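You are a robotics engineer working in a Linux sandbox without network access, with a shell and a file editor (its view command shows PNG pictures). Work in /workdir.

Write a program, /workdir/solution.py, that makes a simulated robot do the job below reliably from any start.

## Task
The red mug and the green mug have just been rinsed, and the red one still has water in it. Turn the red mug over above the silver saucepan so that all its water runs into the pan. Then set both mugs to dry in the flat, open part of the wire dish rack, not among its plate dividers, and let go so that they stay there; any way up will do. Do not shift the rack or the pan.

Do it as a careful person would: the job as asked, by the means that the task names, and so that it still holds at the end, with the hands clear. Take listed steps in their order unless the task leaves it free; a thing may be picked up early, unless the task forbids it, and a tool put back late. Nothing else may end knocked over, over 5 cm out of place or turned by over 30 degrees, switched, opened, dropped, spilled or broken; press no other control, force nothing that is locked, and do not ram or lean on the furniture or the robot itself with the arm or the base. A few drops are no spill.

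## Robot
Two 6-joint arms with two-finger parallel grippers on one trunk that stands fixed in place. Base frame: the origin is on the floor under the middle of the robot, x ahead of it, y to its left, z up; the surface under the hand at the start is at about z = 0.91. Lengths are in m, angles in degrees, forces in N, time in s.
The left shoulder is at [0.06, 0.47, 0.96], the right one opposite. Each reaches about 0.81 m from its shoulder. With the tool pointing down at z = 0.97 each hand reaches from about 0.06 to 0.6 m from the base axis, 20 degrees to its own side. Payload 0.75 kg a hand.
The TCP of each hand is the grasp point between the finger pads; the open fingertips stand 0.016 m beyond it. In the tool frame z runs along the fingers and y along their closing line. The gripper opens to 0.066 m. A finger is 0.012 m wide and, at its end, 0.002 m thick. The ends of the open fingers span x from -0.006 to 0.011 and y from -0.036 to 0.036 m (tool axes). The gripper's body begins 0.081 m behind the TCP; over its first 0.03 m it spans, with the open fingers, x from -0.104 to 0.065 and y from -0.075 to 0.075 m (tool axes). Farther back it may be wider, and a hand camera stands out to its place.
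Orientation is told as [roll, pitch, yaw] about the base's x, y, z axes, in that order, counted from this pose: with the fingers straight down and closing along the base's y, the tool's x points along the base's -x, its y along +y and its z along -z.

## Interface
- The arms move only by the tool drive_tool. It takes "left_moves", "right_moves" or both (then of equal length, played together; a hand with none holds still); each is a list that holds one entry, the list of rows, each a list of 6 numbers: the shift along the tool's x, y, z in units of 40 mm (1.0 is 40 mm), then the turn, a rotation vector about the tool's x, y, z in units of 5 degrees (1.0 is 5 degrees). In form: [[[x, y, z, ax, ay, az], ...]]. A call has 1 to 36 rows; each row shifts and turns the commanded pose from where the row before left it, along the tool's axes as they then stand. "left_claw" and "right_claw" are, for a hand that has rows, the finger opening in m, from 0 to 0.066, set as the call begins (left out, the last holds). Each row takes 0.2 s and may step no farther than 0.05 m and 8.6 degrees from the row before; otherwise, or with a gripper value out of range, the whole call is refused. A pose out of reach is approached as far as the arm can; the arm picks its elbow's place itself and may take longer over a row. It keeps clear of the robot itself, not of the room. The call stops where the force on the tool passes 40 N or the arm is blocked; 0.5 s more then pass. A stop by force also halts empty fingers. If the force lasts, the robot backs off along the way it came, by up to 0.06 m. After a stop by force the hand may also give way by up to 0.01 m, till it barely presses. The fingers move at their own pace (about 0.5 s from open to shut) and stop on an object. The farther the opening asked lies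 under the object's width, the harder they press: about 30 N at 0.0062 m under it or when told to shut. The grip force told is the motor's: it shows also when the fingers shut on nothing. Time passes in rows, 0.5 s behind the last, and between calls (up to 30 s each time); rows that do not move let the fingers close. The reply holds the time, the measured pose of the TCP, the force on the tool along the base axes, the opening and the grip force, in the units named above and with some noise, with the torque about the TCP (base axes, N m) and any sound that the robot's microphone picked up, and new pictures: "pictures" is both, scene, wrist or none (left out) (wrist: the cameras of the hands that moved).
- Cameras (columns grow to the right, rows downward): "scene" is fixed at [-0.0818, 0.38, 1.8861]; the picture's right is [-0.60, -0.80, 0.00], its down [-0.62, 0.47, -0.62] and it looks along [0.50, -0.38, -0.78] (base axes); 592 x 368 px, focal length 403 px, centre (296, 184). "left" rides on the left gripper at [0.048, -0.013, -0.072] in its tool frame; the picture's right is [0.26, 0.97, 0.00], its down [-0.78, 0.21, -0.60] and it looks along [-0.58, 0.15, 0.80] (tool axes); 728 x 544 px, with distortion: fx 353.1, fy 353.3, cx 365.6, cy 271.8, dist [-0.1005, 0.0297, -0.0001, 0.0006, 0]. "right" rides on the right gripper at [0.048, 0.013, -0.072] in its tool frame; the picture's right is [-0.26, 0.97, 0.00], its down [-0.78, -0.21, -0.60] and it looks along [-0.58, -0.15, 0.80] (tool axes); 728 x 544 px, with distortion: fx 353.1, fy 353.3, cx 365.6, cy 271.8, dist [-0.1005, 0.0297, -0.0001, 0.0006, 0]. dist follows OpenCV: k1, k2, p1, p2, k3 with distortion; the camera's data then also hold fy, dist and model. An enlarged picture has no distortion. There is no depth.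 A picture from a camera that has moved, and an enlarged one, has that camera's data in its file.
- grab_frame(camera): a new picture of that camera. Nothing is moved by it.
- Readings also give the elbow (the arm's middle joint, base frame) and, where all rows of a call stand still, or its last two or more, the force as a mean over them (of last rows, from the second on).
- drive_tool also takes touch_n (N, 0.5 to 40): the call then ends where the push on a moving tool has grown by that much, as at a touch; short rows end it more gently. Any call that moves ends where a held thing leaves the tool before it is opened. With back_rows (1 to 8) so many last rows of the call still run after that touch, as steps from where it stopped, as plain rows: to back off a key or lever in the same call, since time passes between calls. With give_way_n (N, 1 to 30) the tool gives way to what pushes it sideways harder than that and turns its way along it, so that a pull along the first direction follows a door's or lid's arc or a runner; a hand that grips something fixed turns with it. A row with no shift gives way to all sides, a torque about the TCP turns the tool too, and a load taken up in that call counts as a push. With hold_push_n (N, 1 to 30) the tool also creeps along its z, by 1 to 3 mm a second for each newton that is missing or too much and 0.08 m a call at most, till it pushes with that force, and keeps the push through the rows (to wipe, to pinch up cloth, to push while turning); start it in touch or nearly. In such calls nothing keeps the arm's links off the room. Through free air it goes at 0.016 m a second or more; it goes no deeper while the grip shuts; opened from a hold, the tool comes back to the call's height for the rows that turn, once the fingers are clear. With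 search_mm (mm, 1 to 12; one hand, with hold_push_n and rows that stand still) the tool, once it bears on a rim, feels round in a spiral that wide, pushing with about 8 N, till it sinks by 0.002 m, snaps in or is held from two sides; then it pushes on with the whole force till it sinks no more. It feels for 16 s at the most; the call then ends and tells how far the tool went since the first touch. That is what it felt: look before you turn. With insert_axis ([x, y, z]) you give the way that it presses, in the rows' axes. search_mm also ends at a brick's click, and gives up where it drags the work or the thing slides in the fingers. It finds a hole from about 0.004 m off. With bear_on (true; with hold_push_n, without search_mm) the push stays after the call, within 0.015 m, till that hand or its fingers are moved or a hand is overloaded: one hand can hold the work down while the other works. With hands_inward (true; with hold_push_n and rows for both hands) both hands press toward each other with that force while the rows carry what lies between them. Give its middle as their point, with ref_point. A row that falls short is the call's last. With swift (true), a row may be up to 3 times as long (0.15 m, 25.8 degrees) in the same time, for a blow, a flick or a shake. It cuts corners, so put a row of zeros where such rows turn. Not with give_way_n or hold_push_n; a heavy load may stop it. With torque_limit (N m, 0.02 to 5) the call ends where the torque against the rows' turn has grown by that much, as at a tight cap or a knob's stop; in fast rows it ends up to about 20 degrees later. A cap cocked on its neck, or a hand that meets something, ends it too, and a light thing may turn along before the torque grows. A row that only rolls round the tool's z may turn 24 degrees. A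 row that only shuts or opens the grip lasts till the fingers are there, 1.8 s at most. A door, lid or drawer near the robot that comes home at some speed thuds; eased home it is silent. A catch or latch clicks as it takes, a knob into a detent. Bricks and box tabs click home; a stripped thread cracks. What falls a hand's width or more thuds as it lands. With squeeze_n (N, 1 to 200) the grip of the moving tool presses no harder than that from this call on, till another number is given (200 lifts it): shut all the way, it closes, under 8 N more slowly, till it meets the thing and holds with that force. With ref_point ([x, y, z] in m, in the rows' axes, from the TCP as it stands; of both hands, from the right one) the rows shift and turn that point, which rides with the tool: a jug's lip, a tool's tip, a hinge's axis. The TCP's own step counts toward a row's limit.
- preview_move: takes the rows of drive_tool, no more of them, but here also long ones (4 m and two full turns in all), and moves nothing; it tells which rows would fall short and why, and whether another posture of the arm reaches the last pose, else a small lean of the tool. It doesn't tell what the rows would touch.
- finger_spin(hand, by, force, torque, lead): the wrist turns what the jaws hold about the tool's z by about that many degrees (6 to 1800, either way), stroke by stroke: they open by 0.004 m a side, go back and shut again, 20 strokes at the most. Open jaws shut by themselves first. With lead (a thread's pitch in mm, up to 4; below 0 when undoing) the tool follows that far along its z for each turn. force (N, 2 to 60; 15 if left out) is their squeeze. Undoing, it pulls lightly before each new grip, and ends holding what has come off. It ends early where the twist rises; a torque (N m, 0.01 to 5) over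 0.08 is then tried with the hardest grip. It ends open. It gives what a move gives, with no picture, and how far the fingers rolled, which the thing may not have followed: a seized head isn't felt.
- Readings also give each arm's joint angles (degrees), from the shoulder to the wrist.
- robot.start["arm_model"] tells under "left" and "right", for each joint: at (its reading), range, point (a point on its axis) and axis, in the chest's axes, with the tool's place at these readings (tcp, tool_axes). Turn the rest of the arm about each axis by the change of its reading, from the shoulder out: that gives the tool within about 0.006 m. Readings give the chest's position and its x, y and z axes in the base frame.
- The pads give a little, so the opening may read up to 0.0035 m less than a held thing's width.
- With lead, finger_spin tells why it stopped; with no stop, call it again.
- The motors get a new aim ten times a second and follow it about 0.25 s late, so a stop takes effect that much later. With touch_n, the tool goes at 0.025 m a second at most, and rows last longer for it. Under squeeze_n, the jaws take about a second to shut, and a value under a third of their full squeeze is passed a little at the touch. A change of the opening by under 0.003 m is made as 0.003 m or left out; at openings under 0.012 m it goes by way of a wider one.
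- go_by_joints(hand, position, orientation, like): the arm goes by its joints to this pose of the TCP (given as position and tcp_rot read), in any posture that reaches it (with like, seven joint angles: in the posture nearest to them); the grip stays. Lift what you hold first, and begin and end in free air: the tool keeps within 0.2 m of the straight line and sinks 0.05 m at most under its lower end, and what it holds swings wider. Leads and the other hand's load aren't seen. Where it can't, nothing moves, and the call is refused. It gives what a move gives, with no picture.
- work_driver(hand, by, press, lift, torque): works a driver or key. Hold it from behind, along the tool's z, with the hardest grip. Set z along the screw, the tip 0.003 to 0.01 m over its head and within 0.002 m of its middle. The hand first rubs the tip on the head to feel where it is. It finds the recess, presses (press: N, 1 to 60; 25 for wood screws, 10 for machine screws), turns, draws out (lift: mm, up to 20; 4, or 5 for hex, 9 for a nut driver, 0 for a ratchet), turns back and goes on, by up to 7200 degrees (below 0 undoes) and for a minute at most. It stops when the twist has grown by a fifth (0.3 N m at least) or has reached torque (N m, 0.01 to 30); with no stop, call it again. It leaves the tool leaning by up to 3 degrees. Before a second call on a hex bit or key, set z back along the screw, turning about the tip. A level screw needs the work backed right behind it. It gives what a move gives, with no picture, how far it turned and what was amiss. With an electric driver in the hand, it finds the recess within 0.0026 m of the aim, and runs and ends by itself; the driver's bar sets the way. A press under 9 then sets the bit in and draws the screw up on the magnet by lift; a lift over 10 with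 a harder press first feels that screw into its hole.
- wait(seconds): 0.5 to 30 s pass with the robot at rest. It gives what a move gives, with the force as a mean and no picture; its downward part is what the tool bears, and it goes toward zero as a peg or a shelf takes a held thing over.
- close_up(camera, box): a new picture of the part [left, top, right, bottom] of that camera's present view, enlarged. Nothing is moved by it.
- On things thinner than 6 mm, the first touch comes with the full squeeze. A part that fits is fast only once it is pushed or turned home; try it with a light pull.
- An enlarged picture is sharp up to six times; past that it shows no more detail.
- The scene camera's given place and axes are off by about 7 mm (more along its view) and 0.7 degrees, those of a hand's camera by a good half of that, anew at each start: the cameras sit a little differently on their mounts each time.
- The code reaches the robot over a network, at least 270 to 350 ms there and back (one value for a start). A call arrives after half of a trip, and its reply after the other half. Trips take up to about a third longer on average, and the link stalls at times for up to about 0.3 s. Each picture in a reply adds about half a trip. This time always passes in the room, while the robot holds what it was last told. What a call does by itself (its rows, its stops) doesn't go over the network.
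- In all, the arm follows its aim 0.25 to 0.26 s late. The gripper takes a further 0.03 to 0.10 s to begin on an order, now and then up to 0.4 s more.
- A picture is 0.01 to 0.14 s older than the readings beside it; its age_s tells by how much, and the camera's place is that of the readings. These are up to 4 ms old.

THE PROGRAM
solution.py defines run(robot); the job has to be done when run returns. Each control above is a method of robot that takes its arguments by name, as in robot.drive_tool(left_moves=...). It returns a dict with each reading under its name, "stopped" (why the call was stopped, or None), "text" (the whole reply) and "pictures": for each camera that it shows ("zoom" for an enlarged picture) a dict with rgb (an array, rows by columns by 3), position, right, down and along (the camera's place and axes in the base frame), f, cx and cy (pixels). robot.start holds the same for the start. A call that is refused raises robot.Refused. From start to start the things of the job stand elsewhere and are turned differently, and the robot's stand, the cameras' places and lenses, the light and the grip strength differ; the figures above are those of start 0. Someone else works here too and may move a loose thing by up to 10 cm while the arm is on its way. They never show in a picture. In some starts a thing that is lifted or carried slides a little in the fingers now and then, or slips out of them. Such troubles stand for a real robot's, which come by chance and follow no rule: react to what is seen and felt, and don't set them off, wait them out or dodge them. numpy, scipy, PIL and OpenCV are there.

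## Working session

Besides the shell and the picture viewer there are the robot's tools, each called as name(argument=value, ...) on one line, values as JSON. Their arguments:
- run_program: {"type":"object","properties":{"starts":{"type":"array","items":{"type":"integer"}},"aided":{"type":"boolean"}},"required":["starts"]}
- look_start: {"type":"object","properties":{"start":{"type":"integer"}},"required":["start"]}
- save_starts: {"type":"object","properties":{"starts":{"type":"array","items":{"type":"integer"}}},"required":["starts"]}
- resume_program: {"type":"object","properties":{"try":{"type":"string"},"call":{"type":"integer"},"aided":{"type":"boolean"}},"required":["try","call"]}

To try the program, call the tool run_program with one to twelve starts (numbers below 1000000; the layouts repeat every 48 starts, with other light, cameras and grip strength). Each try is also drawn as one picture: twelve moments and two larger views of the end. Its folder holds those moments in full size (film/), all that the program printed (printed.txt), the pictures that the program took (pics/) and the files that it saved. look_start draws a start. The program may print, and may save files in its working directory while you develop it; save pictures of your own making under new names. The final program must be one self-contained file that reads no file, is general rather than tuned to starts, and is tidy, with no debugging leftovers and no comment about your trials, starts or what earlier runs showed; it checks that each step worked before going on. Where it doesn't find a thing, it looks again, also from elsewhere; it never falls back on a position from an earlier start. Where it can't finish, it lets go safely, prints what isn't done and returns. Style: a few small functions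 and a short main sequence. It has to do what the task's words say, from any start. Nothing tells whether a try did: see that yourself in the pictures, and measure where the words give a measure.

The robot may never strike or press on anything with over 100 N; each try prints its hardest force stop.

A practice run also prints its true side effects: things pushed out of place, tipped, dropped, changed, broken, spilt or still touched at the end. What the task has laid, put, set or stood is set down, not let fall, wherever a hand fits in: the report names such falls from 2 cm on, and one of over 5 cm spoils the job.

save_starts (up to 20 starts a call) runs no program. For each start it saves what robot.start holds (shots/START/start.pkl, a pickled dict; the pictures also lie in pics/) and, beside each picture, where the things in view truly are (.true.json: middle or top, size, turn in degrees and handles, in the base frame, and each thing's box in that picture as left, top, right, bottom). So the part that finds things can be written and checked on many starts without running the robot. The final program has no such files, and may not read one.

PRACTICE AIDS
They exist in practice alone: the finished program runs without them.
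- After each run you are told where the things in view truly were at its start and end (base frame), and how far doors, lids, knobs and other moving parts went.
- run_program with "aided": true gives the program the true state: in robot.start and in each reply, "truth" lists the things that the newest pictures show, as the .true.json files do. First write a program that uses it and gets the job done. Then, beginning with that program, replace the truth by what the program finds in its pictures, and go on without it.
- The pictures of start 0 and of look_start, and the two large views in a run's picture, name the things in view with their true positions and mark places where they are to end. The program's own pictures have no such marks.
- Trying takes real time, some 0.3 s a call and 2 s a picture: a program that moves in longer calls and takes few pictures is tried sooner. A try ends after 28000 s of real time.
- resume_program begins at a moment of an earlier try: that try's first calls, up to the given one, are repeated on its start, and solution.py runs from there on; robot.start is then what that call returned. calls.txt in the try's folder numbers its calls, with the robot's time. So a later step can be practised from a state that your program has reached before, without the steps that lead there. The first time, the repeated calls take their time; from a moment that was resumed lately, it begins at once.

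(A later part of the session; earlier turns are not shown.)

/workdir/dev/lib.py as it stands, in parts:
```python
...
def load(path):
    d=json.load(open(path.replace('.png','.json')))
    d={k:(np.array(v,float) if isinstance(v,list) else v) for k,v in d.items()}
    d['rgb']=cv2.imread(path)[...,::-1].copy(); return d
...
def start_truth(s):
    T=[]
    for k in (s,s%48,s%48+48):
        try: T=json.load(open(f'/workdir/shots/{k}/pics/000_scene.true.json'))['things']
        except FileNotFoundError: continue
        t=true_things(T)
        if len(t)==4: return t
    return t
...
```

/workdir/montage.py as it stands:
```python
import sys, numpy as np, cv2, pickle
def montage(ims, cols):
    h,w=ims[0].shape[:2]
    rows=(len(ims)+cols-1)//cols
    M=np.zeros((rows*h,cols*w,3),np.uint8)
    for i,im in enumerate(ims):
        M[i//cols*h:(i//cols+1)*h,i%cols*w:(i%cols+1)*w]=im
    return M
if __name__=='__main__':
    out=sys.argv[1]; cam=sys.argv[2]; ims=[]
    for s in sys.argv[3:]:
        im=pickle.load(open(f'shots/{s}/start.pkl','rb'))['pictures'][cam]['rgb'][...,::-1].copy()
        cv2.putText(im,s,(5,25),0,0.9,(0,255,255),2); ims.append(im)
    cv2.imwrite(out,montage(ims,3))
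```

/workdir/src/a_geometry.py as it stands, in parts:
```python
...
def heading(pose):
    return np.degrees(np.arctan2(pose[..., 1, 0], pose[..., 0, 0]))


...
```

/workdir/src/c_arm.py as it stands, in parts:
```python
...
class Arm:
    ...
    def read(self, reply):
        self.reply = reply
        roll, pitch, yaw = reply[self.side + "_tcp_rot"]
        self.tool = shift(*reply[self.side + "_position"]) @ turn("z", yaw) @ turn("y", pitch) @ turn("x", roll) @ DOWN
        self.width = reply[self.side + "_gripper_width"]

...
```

```bash
cd /workdir; cat dev/lib.py dev/t_coarse.py dev/exp_grip.py; cat dev/kin0.py | head -120
```

```text
import glob,sys,pickle,json,time
sys.path.insert(0,'/workdir')
from montage import montage
for _f in sorted(glob.glob('/workdir/src/*.py')): exec(compile(open(_f).read(),_f,'exec'))
np.set_printoptions(suppress=True,linewidth=200,precision=3)
def load(path):
    d=json.load(open(path.replace('.png','.json')))
    d={k:(np.array(v,float) if isinstance(v,list) else v) for k,v in d.items()}
    d['rgb']=cv2.imread(path)[...,::-1].copy(); return d
def canvas(v,k=1): return cv2.resize(v.rgb[...,::-1].astype(np.uint8),None,fx=k,fy=k,interpolation=cv2.INTER_CUBIC)
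def dots(im,v,P,col=(0,255,255),k=1,r=1):
    for u in (v.project(P)+0.5)*k-0.5:
        if (np.abs(u)<5000).all(): cv2.circle(im,tuple((u*16).astype(int)),int(16*r),col,-1,cv2.LINE_AA,4)
def draw_mug(im,v,T,k=1,col=(0,255,255)):
    dots(im,v,apply(T,mug_outline(apply(inv(T),v.eye)[0])[0]),col,k,0.7); dots(im,v,apply(T,HANDLE),(255,255,0),k,1.5)
def true_things(T):
    out={}
    mugs=sorted([o for o in T if o['name']=='mug' and o['centre'][1]>-0.4],key=lambda o:o['centre'][1])
    for c,o in zip(('red','green'),mugs): out[c]=upright(*o['centre'][:2],o['yaw'])@shift(-0.019)
    for o in T:
        if o['name']=='saucepan': out['pan']=upright(*o['centre'][:2],o['yaw'])@shift(-0.0825)
        if o['name']=='dish rack' and 'top' in o: out['rack']=upright(*o['top'][:2],o['yaw'])@shift(0,0.083)
    return out
def start_truth(s):
    T=[]
    for k in (s,s%48,s%48+48):
        try: T=json.load(open(f'/workdir/shots/{k}/pics/000_scene.true.json'))['things']
        except FileNotFoundError: continue
        t=true_things(T)
        if len(t)==4: return t
    return t
def diff(A,B): return np.round(np.r_[(A[:3,3]-B[:3,3])*1000,wrap(heading(A)-heading(B))]).astype(int)
exec(open('/workdir/dev/lib.py').read())
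C=np.array([0.55,0.0,COUNTER])
for s in map(int,sys.argv[1:]):
    v=View(pickle.load(open(f'shots/{s}/start.pkl','rb'))['pictures']['scene']); tr=start_truth(s); o=[]
    t=time.time()
    for c in('red','green'):
        T,sc=search_mug(v,c,C,0.5); o.append(f'{c} {sc:.2f} {diff(T,tr[c])[:2]}')
    t1=time.time()
    T,sc=search_pan(v,C,0.5); T=aim_pan_handle(v,T); o.append(f'pan {sc:.2f} {diff(T,tr["pan"])[[0,1,3]]}')
    t2=time.time()
    T,sc=search_rack(v,C,0.4,np.arange(0,360,1.5)); o.append(f'rack {sc:.2f} {diff(T,tr.get("rack",T))[[0,1,3]]}')
    print(s,*o,np.round([t1-t,t2-t1,time.time()-t2],1),flush=True)
import pickle
np.set_printoptions(suppress=True,linewidth=200,precision=1)
def pinch(azimuth,side,lean,depth,ahead):
    return turn("z",azimuth)@shift(ahead,side*np.sqrt(0.037**2-ahead**2*0.5),MUG_H-depth)@turn("y",-lean)@DOWN@shift(-0.0025,0,-0.016)
def d6(A,B):
    s=untwist(inv(A)@B); return np.r_[s[:3]*1000,np.degrees(s[3:])]
def rel(A,B):
    a,b=A@shift(z=MUG_H),B@shift(z=MUG_H); D=inv(a)@b
    return np.r_[D[:3,3]*1000,np.degrees(D[:2,2])]
LOG=[]
def see(A,colour,T,slack,tag):
    r=A.robot.grab_frame(camera=A.side); v=View(r['pictures'][A.side])
    F,n,m=fit_mug(v,colour,T,slack); LOG.append((tag,r['pictures'][A.side],F,A.tool,r.get('truth')))
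    tr=[o for o in r.get('truth',[]) if o['name']=='mug' and norm(np.array(o['centre'])-apply(F,[0,0,0.047])[0])<0.06]
    print('  ',tag,n,m,'vs prior',rel(T,F),'pos',np.round(F[:3,3]*1000),'tilt %.1f'%tilt(F),'w',A.width,A.reply[A.side+'_gripper_force'],'lag',d6(A.aim,A.tool),[(o['centre'],o['yaw'],o['tilt']) for o in tr])
    return F
def run(robot):
    A=Arm(robot,'left')
    o=sorted([o for o in robot.start['truth'] if o['name']=='mug' and o['centre'][1]>-0.4],key=lambda o:o['centre'][1])[1]
    T=upright(*o['centre'][:2],o['yaw'])@shift(-0.019); T=shift(*T[:3,3])
    for lean,depth,ahead in [(45,0.02,0.014),(45,0.028,0.018),(30,0.03,0.013),(55,0.018,0.017),(45,0.02,0.006),(0,0.032,0.0)]:
        print(lean,depth,ahead)
        G=pinch(-40,-1,lean,depth,ahead)
        A.swing(T@shift(z=0.03)@G@shift(z=-0.06),claw=0.04)
        v=A.look(); T0,sc=search_mug(v,'green',T[:3,3],0.05)
        F=see(A,'green',T0,[0.02,0.02,0.02,5,5,0.01],'far')
        A.follow([F@shift(z=0.02)@G@shift(z=-0.025)])
        F=see(A,'green',F,[0.01,0.01,0.01,3,3,0.01],'near')
        lag=inv(A.tool)@A.aim
        A.follow([F@shift(z=0.01)@G@lag,F@G@lag],metres=0.01)
        F=see(A,'green',F,[0.005,0.005,0.005,2,2,0.01],'at'); print('   grasp err',d6(F@G,A.tool))
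        A.follow([A.aim]*4,claw=0.0)
        F=see(A,'green',F,[0.005,0.005,0.005,3,3,0.01],'shut'); H=inv(A.tool)@F; base=A.aim
        A.follow([shift(z=0.10)@base],metres=0.02)
        F=see(A,'green',A.tool@H,[0.008,0.008,0.008,8,8,0.01],'lift')
        up=A.aim
        A.follow([up@turn('z',-100)])
        F=see(A,'green',A.tool@H,[0.008,0.008,0.008,8,8,0.01],'roll')
        A.follow([up])
        F=see(A,'green',A.tool@H,[0.008,0.008,0.008,8,8,0.01],'back')
        A.follow([shift(z=0.02)@base]); ok=A.follow([shift(z=-0.015)@base],metres=0.005,touch_n=6)
        print('   down',ok,A.reply['stopped'],d6(base,A.tool),A.reply['left_wrist_force'])
        A.follow([A.aim]*3,claw=0.035)
        A.follow([shift(z=0.04)@A.aim@shift(z=-0.02)])
        pickle.dump(LOG,open('log.pkl','wb'))
L1,L2,L3,BEND=0.3059,0.300,0.1997,11.3
SH={'left':np.array([0.06,0.47,0.96]),'right':np.array([0.06,-0.47,0.96])}
def fk(h,q):
    y,a1,a2,b5,b6,b7=q
    Y=rz(y); E=SH[h]+Y@ry(a1)@[0,0,L1]; F=Y@ry(a2); W=E+F@[0,0,L2]; R=F@rz(b5)@ry(b6)@rz(b7)
    return W+R[:,2]*L3,R
def ik(h,p,R,near=None):
    d=p-R[:,2]*L3-SH[h]; D=np.linalg.norm(d)
    if D>L1+L2: return None
    y=np.degrees(np.arctan2(d[1],d[0]))
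    a1=np.degrees(np.arctan2(np.hypot(*d[:2]),d[2])-np.arccos((L1**2+D*D-L2**2)/(2*L1*D)))
    a2=a1+180-np.degrees(np.arccos((L1**2+L2**2-D*D)/(2*L1*L2)))
    M=(rz(y)@ry(a2)).T@R
    b=np.degrees([np.arctan2(M[1,2],M[0,2]),np.arccos(np.clip(M[2,2],-1,1)),np.arctan2(M[2,1],-M[2,0])])
    return np.array([y,a1,a2,*b])
def joints(r,h):
    j=r[h+'_joint angles']; s=1 if h=='right' else -1
    return np.array([s*j[0],j[1]+BEND,j[1]+j[3],s*j[4],j[5],s*j[6]])
class Arm:
    def __init__(s,robot,h):
        s.robot,s.h=robot,h; s.r=robot.start; s.p,s.R=pose(s.r,h); s.log=[]
    def path(s,poses,step=0.03,turn=6,**kw):
        rows=[];p,R=s.p,s.R
        for q,Q in poses:
            q=np.array(q,float); rows+=rows_to(p,R,q,Q,step,turn); p,R=q,Q
        if 'claw' in kw: kw[s.h+'_claw']=kw.pop('claw')
        for i in range(0,len(rows),36):
            k=dict(kw)
            if i+36<len(rows): k.pop('pictures',None)
            s.r=s.robot.drive_tool(**{s.h+'_moves':[rows[i:i+36]]},**k); s.log.append(s.r)
            if s.r['stopped'] or 'out of reach' in s.r['text']:
                print('STOP',s.r['stopped'],[l for l in s.r['text'].split('\n') if 'reach' in l]); s.p,s.R=pose(s.r,s.h); return False
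        s.p,s.R=p,R; return True
    def line(s,p,R,**kw): return s.path([(p,R)],**kw)
    def joint(s,p,R,**kw):
        q0=ik(s.h,s.p,s.R); q1=ik(s.h,np.array(p,float),R)
        n=int(np.abs(q1-q0).max()/4)+1
        return s.path([fk(s.h,q0+(q1-q0)*(i+1)/n) for i in range(n)],**kw)
    def show(s,tag=''):
        q,Q=pose(s.r,s.h)
        print(tag,'t',s.r['t'],'pos',q,'err',np.round((q-s.p)*1000,1),np.round(np.degrees(Rot.from_matrix(Q@s.R.T).as_rotvec()),1),'F',s.r[s.h+'_wrist_force'],'w',s.r[s.h+'_gripper_width'],s.r[s.h+'_gripper_force'],'q',np.round(joints(s.r,s.h)))
def zoom(robot,c,half):
    sc=robot.start['pictures']['scene']
    u=project(sc,c); h=half*sc['f']/((np.array(c)-sc['position'])@sc['along'])
    return robot.close_up(camera='scene',box=[int(max(0,u[0]-h)),int(max(0,u[1]-h)),int(min(592,u[0]+h)),int(min(368,u[1]+h))])
def unit(v): v=np.array(v,float); return v/np.linalg.norm(v)
```

View /workdir/start0/pics/000_scene.png

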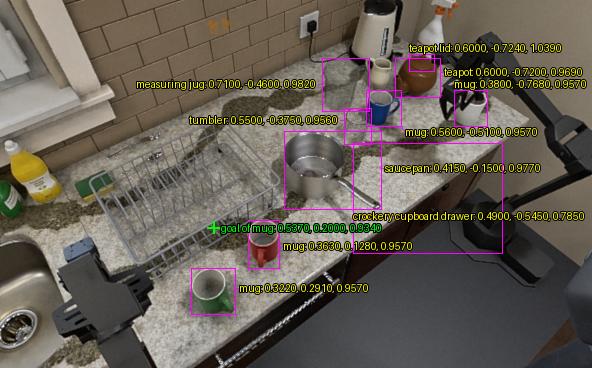

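```bash
cd /workdir; cat > /tmp/t.py <<'E'
exec(open('/workdir/dev/lib.py').read())
for s in range(48):
    t=start_truth(s)
    print(s,*[f"{k} {t[k][0,3]:.2f},{t[k][1,3]:+.2f},{heading(t[k]):+4.0f}" for k in ('red','green','pan','rack') if k in t],sep=' | ')
d=pickle.load(open('shots/0/start.pkl','rb')); print(d.keys()); print(d['arm_model']['left'])
E
python3 /tmp/t.py; cat runs/007_start12/printed.txt | head -70
```

```text
0 | red 0.38,+0.12,+138 | green 0.34,+0.29,-169 | pan 0.50,-0.15,-179 | rack 0.62,+0.20, -90
1 | red 0.36,-0.03,-171 | green 0.38,+0.13,+128 | pan 0.59,-0.25,-178 | rack 0.64,+0.08, -91
2 | red 0.44,+0.01,+171 | green 0.42,+0.18,-134 | pan 0.65,-0.26, +16 | rack 0.72,+0.15, -90
3 | red 0.30,-0.02, +17 | green 0.37,+0.27,-173 | pan 0.54,-0.26,-178 | rack 0.62,+0.06, -84
4 | red 0.36,+0.01, +33 | green 0.41,+0.29,+101 | pan 0.61,-0.17,  +1 | rack 0.65,+0.28, +87
5 | red 0.31,-0.05, +44 | green 0.38,+0.13,-173 | pan 0.57,-0.15,  +8 | rack 0.62,+0.20, -90
6 | red 0.39,-0.11, +17 | green 0.45,+0.25,+153 | pan 0.60,-0.27, -14 | rack 0.70,+0.14, -87
7 | red 0.37,+0.00,-113 | green 0.44,+0.13, +83 | pan 0.53,-0.21,  -4 | rack 0.67,+0.15, -90
8 | red 0.37,+0.07,-104 | green 0.40,+0.25,+121 | pan 0.66,-0.17,  -5 | rack 0.66,+0.19, +95
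9 | red 0.40,+0.01,-166 | green 0.40,+0.30, +79 | pan 0.46,-0.22,  -2 | rack 0.67,+0.20, -90
10 | red 0.51,+0.03, +12 | green 0.55,+0.17,  +4 | pan 0.68,-0.16,  -9 | rack 0.82,+0.20, -90
11 | red 0.37,-0.08,-118 | green 0.38,+0.08,-151 | pan 0.67,-0.25,  +6 | rack 0.64,+0.11, -83
12 | red 0.38,-0.20,-177 | green 0.38,+0.17,  -1 | pan 0.57,-0.30,  +0 | rack 0.67,+0.05, -90
13 | red 0.34,+0.00, +88 | green 0.39,+0.23, -93 | pan 0.61,-0.28, +13 | rack 0.63,+0.12, +94
14 | red 0.37,-0.03, -36 | green 0.33,+0.20, -17 | pan 0.54,-0.25,+173 | rack 0.67,+0.20, +85
15 | red 0.35,-0.12, -91 | green 0.28,+0.24, +99 | pan 0.50,-0.32,  +7 | rack 0.60,+0.14, +98
16 | red 0.37,-0.08, -22 | green 0.44,+0.22,-155 | pan 0.57,-0.25,  +0 | rack 0.68,+0.10, -91
17 | red 0.36,-0.12,-136 | green 0.41,+0.23, +64 | pan 0.56,-0.22,  +2 | rack 0.67,+0.15, -90
18 | red 0.39,+0.06, -46 | green 0.33,+0.29, -60 | pan 0.60,-0.16,  -7 | rack 0.66,+0.23, +89
19 | red 0.35,+0.00,-102 | green 0.34,+0.23, +43 | pan 0.53,-0.31,  +6
20 | red 0.32,+0.00,  +4 | green 0.28,+0.29, -60 | pan 0.56,-0.21,-176 | rack 0.60,+0.20, +82
21 | red 0.41,-0.03,+136 | green 0.41,+0.13,-166 | pan 0.65,-0.24,-172 | rack 0.67,+0.15, -90
22 | red 0.38,+0.01, -60 | green 0.44,+0.28,-117 | pan 0.57,-0.26,  -6 | rack 0.73,+0.20, -89
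23 | red 0.35,+0.01,-175 | green 0.28,+0.25, +30 | pan 0.52,-0.15,  +0 | rack 0.62,+0.27, -91
24 | red 0.37,-0.03, +81 | green 0.37,+0.19,-154 | pan 0.54,-0.25, +15 | rack 0.62,+0.15, -90
25 | red 0.36,+0.01,-151 | green 0.36,+0.23,+110 | pan 0.51,-0.19,+175 | rack 0.67,+0.19, -94
26 | red 0.42,-0.11,-172 | green 0.37,+0.26, -61 | pan 0.63,-0.25,  +1 | rack 0.67,+0.15, -90
27 | red 0.30,+0.02, +16 | green 0.37,+0.19, -69 | pan 0.56,-0.19,  -1 | rack 0.63,+0.18, -92
28 | red 0.45,-0.11, -63 | green 0.37,+0.15, +80 | pan 0.62,-0.25,  +0 | rack 0.73,+0.11, -93
29 | red 0.38,-0.12, -24 | green 0.42,+0.18,+118 | pan 0.67,-0.24, -22 | rack 0.72,+0.10, -90
30 | red 0.28,-0.12, +98 | green 0.32,+0.23, -57 | pan 0.59,-0.26,  -3 | rack 0.62,+0.15, -90
31 | red 0.32,+0.14,-122 | green 0.38,+0.30,-134 | pan 0.53,-0.19,+163 | rack 0.62,+0.20, -90
32 | red 0.32,+0.03, +65 | green 0.38,+0.28, +77 | pan 0.49,-0.23,+174 | rack 0.62,+0.15, -90
33 | red 0.28,-0.04, -12 | green 0.31,+0.29,+179 | pan 0.52,-0.15,  +0 | rack 0.62,+0.20, -90
34 | red 0.30,-0.10,+126 | green 0.38,+0.21,-106 | pan 0.52,-0.22, +13 | rack 0.62,+0.15, -90
35 | red 0.42,-0.07, +95 | green 0.38,+0.24, -29 | pan 0.61,-0.27, +13 | rack 0.66,+0.15, +92
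36 | red 0.37,+0.06, -96 | green 0.36,+0.20, +82 | pan 0.55,-0.21,+159 | rack 0.60,+0.22, +92
37 | red 0.36,-0.10,+161 | green 0.38,+0.22,+157 | pan 0.64,-0.31,+168 | rack 0.62,+0.09, -93
38 | red 0.49,+0.04,-110 | green 0.47,+0.26,-112 | pan 0.64,-0.24,-175 | rack 0.77,+0.15, -90
39 | red 0.37,-0.14, -83 | green 0.34,+0.00,+103 | pan 0.57,-0.25,  +0 | rack 0.67,+0.10, -90
40 | red 0.32,-0.06, -47 | green 0.33,+0.14,-143 | pan 0.43,-0.28, -11 | rack 0.63,+0.07, -87
41 | red 0.32,+0.07, +19 | green 0.32,+0.21, +96 | pan 0.56,-0.21, +10 | rack 0.60,+0.21, +88
42 | red 0.35,+0.07,-139 | green 0.31,+0.19,+177 | pan 0.49,-0.16,  +3 | rack 0.62,+0.20, -90
43 | red 0.32,+0.10, -12 | green 0.35,+0.27, -48 | pan 0.60,-0.19,  +6 | rack 0.67,+0.17, +97
44 | red 0.36,-0.11,+134 | green 0.37,+0.20, -72 | pan 0.58,-0.22,  +7 | rack 0.66,+0.17, +88
45 | red 0.40,+0.03,+171 | green 0.37,+0.19, +37 | pan 0.71,-0.29,+179 | rack 0.67,+0.05, -90
46 | red 0.44,-0.08,-158 | green 0.38,+0.25, +91 | pan 0.71,-0.26,+177
47 | red 0.36,-0.13, -37 | green 0.32,+0.27, +14 | pan 0.60,-0.21,  -4 | rack 0.68,+0.21, -93
dict_keys(['stopped', 'text', 't', 'left_position', 'left_tcp_rot', 'left_wrist_force', 'left_torque', 'left_gripper_width', 'left_gripper_force', 'left_joint angles', 'left_elbow', 'right_position', 'right_tcp_rot', 'right_wrist_force', 'right_torque', 'right_gripper_width', 'right_gripper_force', 'right_joint angles', 'right_elbow', 'chest position', 'chest axes', 'pictures', 'arm_model'])
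{'at': [0.14, -19.36, 0.0, 90.81, -0.04, 108.84, 0.09], 'range': [[-175.0, 175.0], [-104.0, 70.0], [0.0, 0.0], [2.0, 178.0], [-175.0, 175.0], [-105.0, 126.0], [-175.0, 175.0]], 'point': [[0.06, 0.47, -0.0481], [0.06, 0.47, 0.0], [0.06, 0.47, 0.0], [0.0168, 0.4701, 0.3028], [0.2064, 0.4696, 0.3664], [0.3012, 0.4694, 0.3982], [0.3006, 0.4695, 0.2935]], 'axis': [[0.0, 0.0, -1.0], [0.0024, 1.0, 0.0], [0.0, 0.0, 0.0], [0.0024, 1.0, 0.0], [-0.9481, 0.0023, -0.3181], [0.0022, 1.0, 0.0006], [0.0051, -0.0007, 1.0]], 'slides': [False, False, False, False, False, False, False], 'tcp': [0.3002, 0.4695, 0.1985], 'tool_axes': [[-1.0, -0.0002, 0.0043], [-0.0002, 1.0, 0.0007], [-0.0043, 0.0007, -1.0]]}
45 0.02 0.014
   far 82 162 vs prior [-1.3  1.7 -4.9 -0.2 -0.3] pos [387. 181. 905.] tilt 0.4 w 0.0402 0.0 lag [-2.6  1.9 -2.2 -0.8 -0.1  0.1] [([0.402, 0.173, 0.957], -1.0, 0)]
   near 84 176 vs prior [ 2.9 -0.6  0.5 -0.6 -0.2] pos [391. 180. 906.] tilt 1.0 w 0.0402 0.0 lag [-2.1 -3.5 -2.6 -0.1 -0.2  0.2] [([0.402, 0.173, 0.957], -1.0, 0)]
   at 46 182 vs prior [ 9.2 -0.2 -5.5  7.  -0.7] pos [389. 181. 901.] tilt 6.3 w 0.0402 0.1 lag [-2.9 -1.  -2.6 -0.1 -0.1  0.4] [([0.402, 0.173, 0.957], -1.0, 0)]
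   grasp err [ 2.4 -3.2 -6.7 -2.8 -5.8  3. ]
   shut 68 179 vs prior [-0.2 -0.4 -1.6  1.7 -1.8] pos [385. 184. 900.] tilt 8.5 w 0.0097 32.1 lag [-2.6 -0.2 -2.2 -0.5 -0.3  0.2] [([0.401, 0.173, 0.959], 0.0, 1)]
   lift 28 175 vs prior [-2.1 -2.7 -3.3  0.5 -4.3] pos [378. 192. 973.] tilt 14.3 w 0.0055 32.4 lag [15.5 -0.3 15.8 -0.5  2.8  0.2] [([0.414, 0.166, 1.034], -11.0, 10)]
   roll 80 194 vs prior [ -5.7  -1.    4.7 -19.5   8.4] pos [364.  93. 995.] tilt 53.1 w 0.0055 32.0 lag [-2.7 11.8 13.8 -2.3 -1.2  1.1] [([0.359, 0.133, 1.015], 56.0, 56)]
   back 32 174 vs prior [-1.9 -2.6 -3.5 -0.9 -5.5] pos [381. 192. 978.] tilt 13.6 w 0.0055 31.8 lag [10.9 -0.9 12.8 -0.6  2.3 -0.2] [([0.415, 0.165, 1.041], -11.0, 11)]
   down False stopped in row 5 (left hand): the force on the tool changed by as much as was asked; the commanded pose now lies on the row's line, as far along as the tool got [-6.1 -0.7 -6.5 -0.4  0.1  0.3] [-3.5, 3.0, -4.2]
45 0.028 0.018
   far 98 187 vs prior [ 1.1 -2.3 -4.3 -2.7  0.4] pos [409. 165. 906.] tilt 2.7 w 0.0402 0.1 lag [ 0.5 -0.5  0.9  0.   0.9  0.2] [([0.418, 0.152, 0.957], -23.0, 0)]
   near 76 178 vs prior [ 2.4 -0.4  1.1  0.5 -0.5] pos [410. 166. 907.] tilt 2.2 w 0.0402 0.1 lag [-0.5  1.3 -5.6  0.1  0.3 -0.2] [([0.418, 0.152, 0.957], -23.0, 0)]
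   at 66 171 vs prior [ 3.1 -1.1 -3.4  4.7 -0.4] pos [406. 165. 904.] tilt 2.6 w 0.0406 0.3 lag [-4.9  2.3 -7.4 -0.1 -0.1  0.5] [([0.418, 0.152, 0.957], -23.0, 0)]
   grasp err [-4.2  0.1 -5.2 -2.1 -4.2  2.6]
   shut 61 179 vs prior [ 1.3 -2.5 -0.9  1.3 -0.6] pos [405. 164. 903.] tilt 4.0 w 0.0137 32.1 lag [-6.2  3.4 -6.9 -0.  -0.2  0.4] [([0.416, 0.15, 0.958], -18.0, 1)]
   lift 24 178 vs prior [ 5.7 -3.3 -6.5 -2.1 -2.7] pos [410. 167. 968.] tilt 7.1 w 0.0055 31.7 lag [13.5  2.5 13.7 -0.2  3.  -0. ] [([0.434, 0.137, 1.033], -39.0, 13)]
   roll 63 195 vs prior [  4.   -2.8   0.1 -16.8   8.2] pos [390.  70. 994.] tilt 55.2 w 0.0055 32.1 lag [-3.7  8.2 10.5 -2.2 -0.8  0.5] [([0.389, 0.11, 1.017], 32.0, 57)]
   back 35 184 vs prior [ 5.7 -1.3 -5.2 -8.5  4.8] pos [421. 155. 975.] tilt 3.5 w 0.0055 32.0 lag [ 8.5  2.1  9.9 -0.4  2.4 -0.7] [([0.434, 0.136, 1.039], -38.0, 14)]
   down False stopped in row 5 (left hand): the force on the tool changed by as much as was asked; the commanded pose now lies on the row's line, as far along as the tool got [-11.9   0.9 -10.2   0.3  -0.1   0.3] [-3.0, 1.7, -5.0]
30 0.03 0.013
   far 107 213 vs prior [ 1.9 -0.5 -5.4  0.6 -0.6] pos [419. 144. 905.] tilt 0.9 w 0.0398 0.1 lag [ 3.8  3.2  9.7 -0.9  1.7 -0.2] [([0.434, 0.123, 0.957], -49.0, 0)]
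   near 106 196 vs prior [ 3.5 -1.5  1.9 -1.3  0.1] pos [425. 142. 906.] tilt 0.8 w 0.0398 0.1 lag [ 4.4  1.1 -5.6 -0.6  0.8 -0.2] [([0.434, 0.123, 0.957], -49.0, 0)]
   at 57 167 vs prior [ 2.4 -1.   0.4  0.4 -0.8] pos [426. 143. 907.] tilt 1.3 w 0.0398 0.1 lag [-4.6 -0.2 -8.  -0.1 -0.3 -0.2] [([0.434, 0.123, 0.957], -49.0, 0)]
   grasp err [-6.9 -2.2 -3.7  0.9 -1.9 -0.2]
   shut 51 192 vs prior [-1.6 -5.7  3.6 -0.5 -3.2] pos [426. 142. 911.] tilt 4.6 w 0.0062 32.3 lag [-4.   0.8 -7.6 -0.2 -0.3 -0. ] [([0.437, 0.112, 0.959], -64.0, 3)]
   lift 73 196 vs prior [ 6.9 -3.7 -3.7 -0.9  4.1] pos [432. 134. 981.] tilt 2.4 w 0.0059 32.2 lag [ 7.1  0.9 15.3 -0.4  2.6 -0.4] [([0.438, 0.111, 1.033], -64.0, 1)]
   roll 87 198 vs prior [ 6.4 -3.1 -3.9 -1.7  4.8] pos [390.  61. 990.] tilt 41.9 w 0.0059 31.7 lag [-1.9  5.7 12.7 -2.5 -0.9  0.5] [([0.401, 0.091, 1.024], 21.0, 45)]
   back 54 191 vs prior [ 0.9 -0.2 -1.7  0.4  1.8] pos [424. 141. 988.] tilt 4.7 w 0.0059 31.8 lag [ 5.3  1.3 11.9 -0.5  2.4 -0.9] [([0.438, 0.111, 1.036], -64.0, 1)]
   down False stopped in row 6 (left hand): the force on the tool changed by as much as was asked; the commanded pose now lies on the row's line, as far along as the tool got [-4.2  0.2 -8.2 -0.   0.2 -0.3] [-4.3, 1.8, -3.9]
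55 0.018 0.017
   far 79 189 vs prior [ 5.6 -2.3 -7.8 -0.5 -0.9] pos [439. 137. 902.] tilt 1.0 w 0.0402 0.1 lag [-0.9  2.2  3.6 -0.6  1.   0. ] [([0.436, 0.11, 0.957], -66.0, 0)]
   near 69 171 vs prior [-0.5 -1.6  3.9 -0.1  0.1] pos [439. 136. 906.] tilt 1.0 w 0.0402 0.0 lag [ 2.2  0.6 -7.2 -0.1  0.6 -0. ] [([0.436, 0.11, 0.957], -66.0, 0)]
   at 34 147 vs prior [-1.8  1.4  1.9 -1.3  0.6] pos [439. 136. 908.] tilt 1.9 w 0.0402 0.1 lag [-6.   1.5 -6.  -0.1  0.1  0.1] [([0.436, 0.11, 0.957], -66.0, 0)]
   grasp err [-7.9  0.9  4.1  0.2  0.8 -0.1]
   shut 52 153 vs prior [-0.4 -4.2 -0.8  1.  -0.6] pos [437. 133. 907.] tilt 1.2 w 0.0097 31.2 lag [-7.8  1.8 -6.  -0.1 -0.5 -0.3] [([0.438, 0.102, 0.959], -75.0, 2)]
   lift 25 151 vs prior [ 3.6  1.4 -8.7  3.8  2.6] pos [431. 134. 967.] tilt 5.4 w 0.0055 32.6 lag [18.6  1.7 12.8 -0.2  2.9 -0.1] [([0.45, 0.097, 1.029], -88.0, 11)]
   roll 26 127 vs prior [-8.9  8.2  0.1 -7.8  1.5] pos [ 387.   19. 1031.] tilt 68.5 w 0.0051 31.6 lag [-3.8 10.6 10.1 -2.1 -0.9  0.5] [([0.422, 0.056, 1.039], -4.0, 68)]
   back 21 152 vs prior [  9.9   1.2 -13.6   8.8   5. ] pos [430. 128. 972.] tilt 10.4 w 0.0051 31.8 lag [10.8  1.3  9.  -0.4  2.2 -0.5] [([0.453, 0.096, 1.038], -88.0, 13)]
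   down False stopped in row 6 (left hand): the force on the tool changed by as much as was asked; the commanded pose now lies on the row's line, as far along as the tool got [-12.   -0.2  -8.4   0.1  -0.6   0.4] [-0.6, 1.0, -2.1]
45 0.02 0.006
   far 102 213 vs prior [ 25.7 -13.4  -9.2   1.3  -0.8] pos [457. 111. 901.] tilt 1.5 w 0.0402 0.0 lag [-4.9  2.1  5.5 -0.4  1.  -0.5] [([0.456, 0.084, 0.957], -95.0, 0)]
   near 84 187 vs prior [ 2.4 -2.9  4.5 -0.7  0.5] pos [460. 107. 905.] tilt 0.7 w 0.0402 0.0 lag [ 0.7  3.2 -3.6 -0.2  1.1 -0.3] [([0.456, 0.084, 0.957], -95.0, 0)]
   at 62 186 vs prior [ 2.5 -0.5  0.3 -0.1 -0.8] pos [463. 108. 905.] tilt 1.3 w 0.0402 0.2 lag [-8.6  2.2 -5.2 -0.1  0.3 -0.5] [([0.456, 0.084, 0.957], -95.0, 0)]
   grasp err [-7.8 -2.3 -3.5  0.5 -1.2 -0.7]
   shut 54 186 vs prior [-3.  -5.   1.5 -2.3 -2.8] pos [464. 108. 907.] tilt 4.3 w 0.0074 32.5 lag [-7.9  2.9 -4.5 -0.1  0.1 -0.3] [([0.454, 0.081, 0.958], -95.0, 3)]
   lift 64 186 vs prior [ 0.   1.2 -1.1 -0.5  5. ] pos [461. 104. 972.] tilt 1.4 w 0.007 32.0 lag [15.5  2.8 20.2 -0.7  3.7 -0.6] [([0.455, 0.08, 1.023], -95.0, 1)]
   roll 54 186 vs prior [ 0.1  0.5 -3.2  0.2  4.9] pos [ 418.    3. 1003.] tilt 61.8 w 0.007 31.7 lag [-4.5 11.2 17.  -3.3 -1.1  0.6] [([0.429, 0.036, 1.034], -6.0, 64)]
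   back 66 187 vs prior [-0.2  0.5 -1.9 -1.   5.1] pos [462. 102. 978.] tilt 0.9 w 0.007 32.5 lag [10.4  2.4 15.8 -0.5  3.1 -0.8] [([0.455, 0.079, 1.029], -95.0, 0)]
   down False stopped in row 6 (left hand): the force on the tool changed by as much as was asked; the commanded pose now lies on the row's line, as far along as the tool got [-8.2  1.1 -6.8 -0.3  0.8 -0.2] [-5.5, 6.5, -4.8]
0 0.032 0.0
   far 126 214 vs prior [ 13.4 -23.5  -2.1   0.9   0.3] pos [445.  99. 908.] tilt 1.0 w 0.0398 0.0 lag [ 1.3  0.6 -6.   0.1 -0.5 -0.2] [([0.453, 0.077, 0.957], -96.0, 0)]
   near 139 214 vs prior [ 5.7  0.9  1.   0.2 -0.7] pos [450. 101. 909.] tilt 1.2 w 0.0398 0.0 lag [ 0.  0.  0.  0. -0.  0.] [([0.453, 0.077, 0.957], -96.0, 0)]
   at 58 176 vs prior [ 4.1 -1.1 -1.3  0.6 -0.1] pos [453. 100. 907.] tilt 1.8 w 0.0398 0.1 lag [-0.4 -1.1 24.2  0.   2.2 -0.1] [([0.453, 0.077, 0.957], -96.0, 0)]
   grasp err [ 3.1 -2.6 23.2 -0.3  1.7 -0.1]
   shut 48 181 vs prior [-4.7 -4.5  1.3 -0.2 -2.8] pos [449. 100. 909.] tilt 3.6 w 0.0039 32.4 lag [ 0.3 -0.3 23.8  0.   2.3 -0.1] [([0.449, 0.075, 0.958], -92.0, 3)]
   lift 63 180 vs prior [-0.3  0.2 -1.5  0.4 -0.5] pos [447. 103. 965.] tilt 2.6 w 0.0039 31.6 lag [ 0.  0.  0. -0.  0.  0.] [([0.448, 0.076, 1.015], -91.0, 2)]
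   roll 66 176 vs prior [-0.6  0.8  3.4 -2.  -1.1] pos [392.  94. 953.] tilt 7.9 w 0.0035 31.6 lag [ 0.2 -2.3 20.4 -2.  -0.5  0.3] [([0.413, 0.084, 0.997], 9.0, 2)]
   back 53 176 vs prior [-0.6  0.1  2.6 -1.9 -1.1] pos [450. 104. 958.] tilt 4.0 w 0.0035 32.0 lag [-1.2 -0.1 11.7 -0.1  1.3 -0.2] [([0.448, 0.076, 1.005], -91.0, 3)]
   down False stopped in row 7 (left hand): the force on the tool changed by as much as was asked; the commanded pose now lies on the row's line, as far along as the tool got [-1.   0.4 24.2 -0.1  0.7 -0.3] [18.7, -19.4, 12.9]
```

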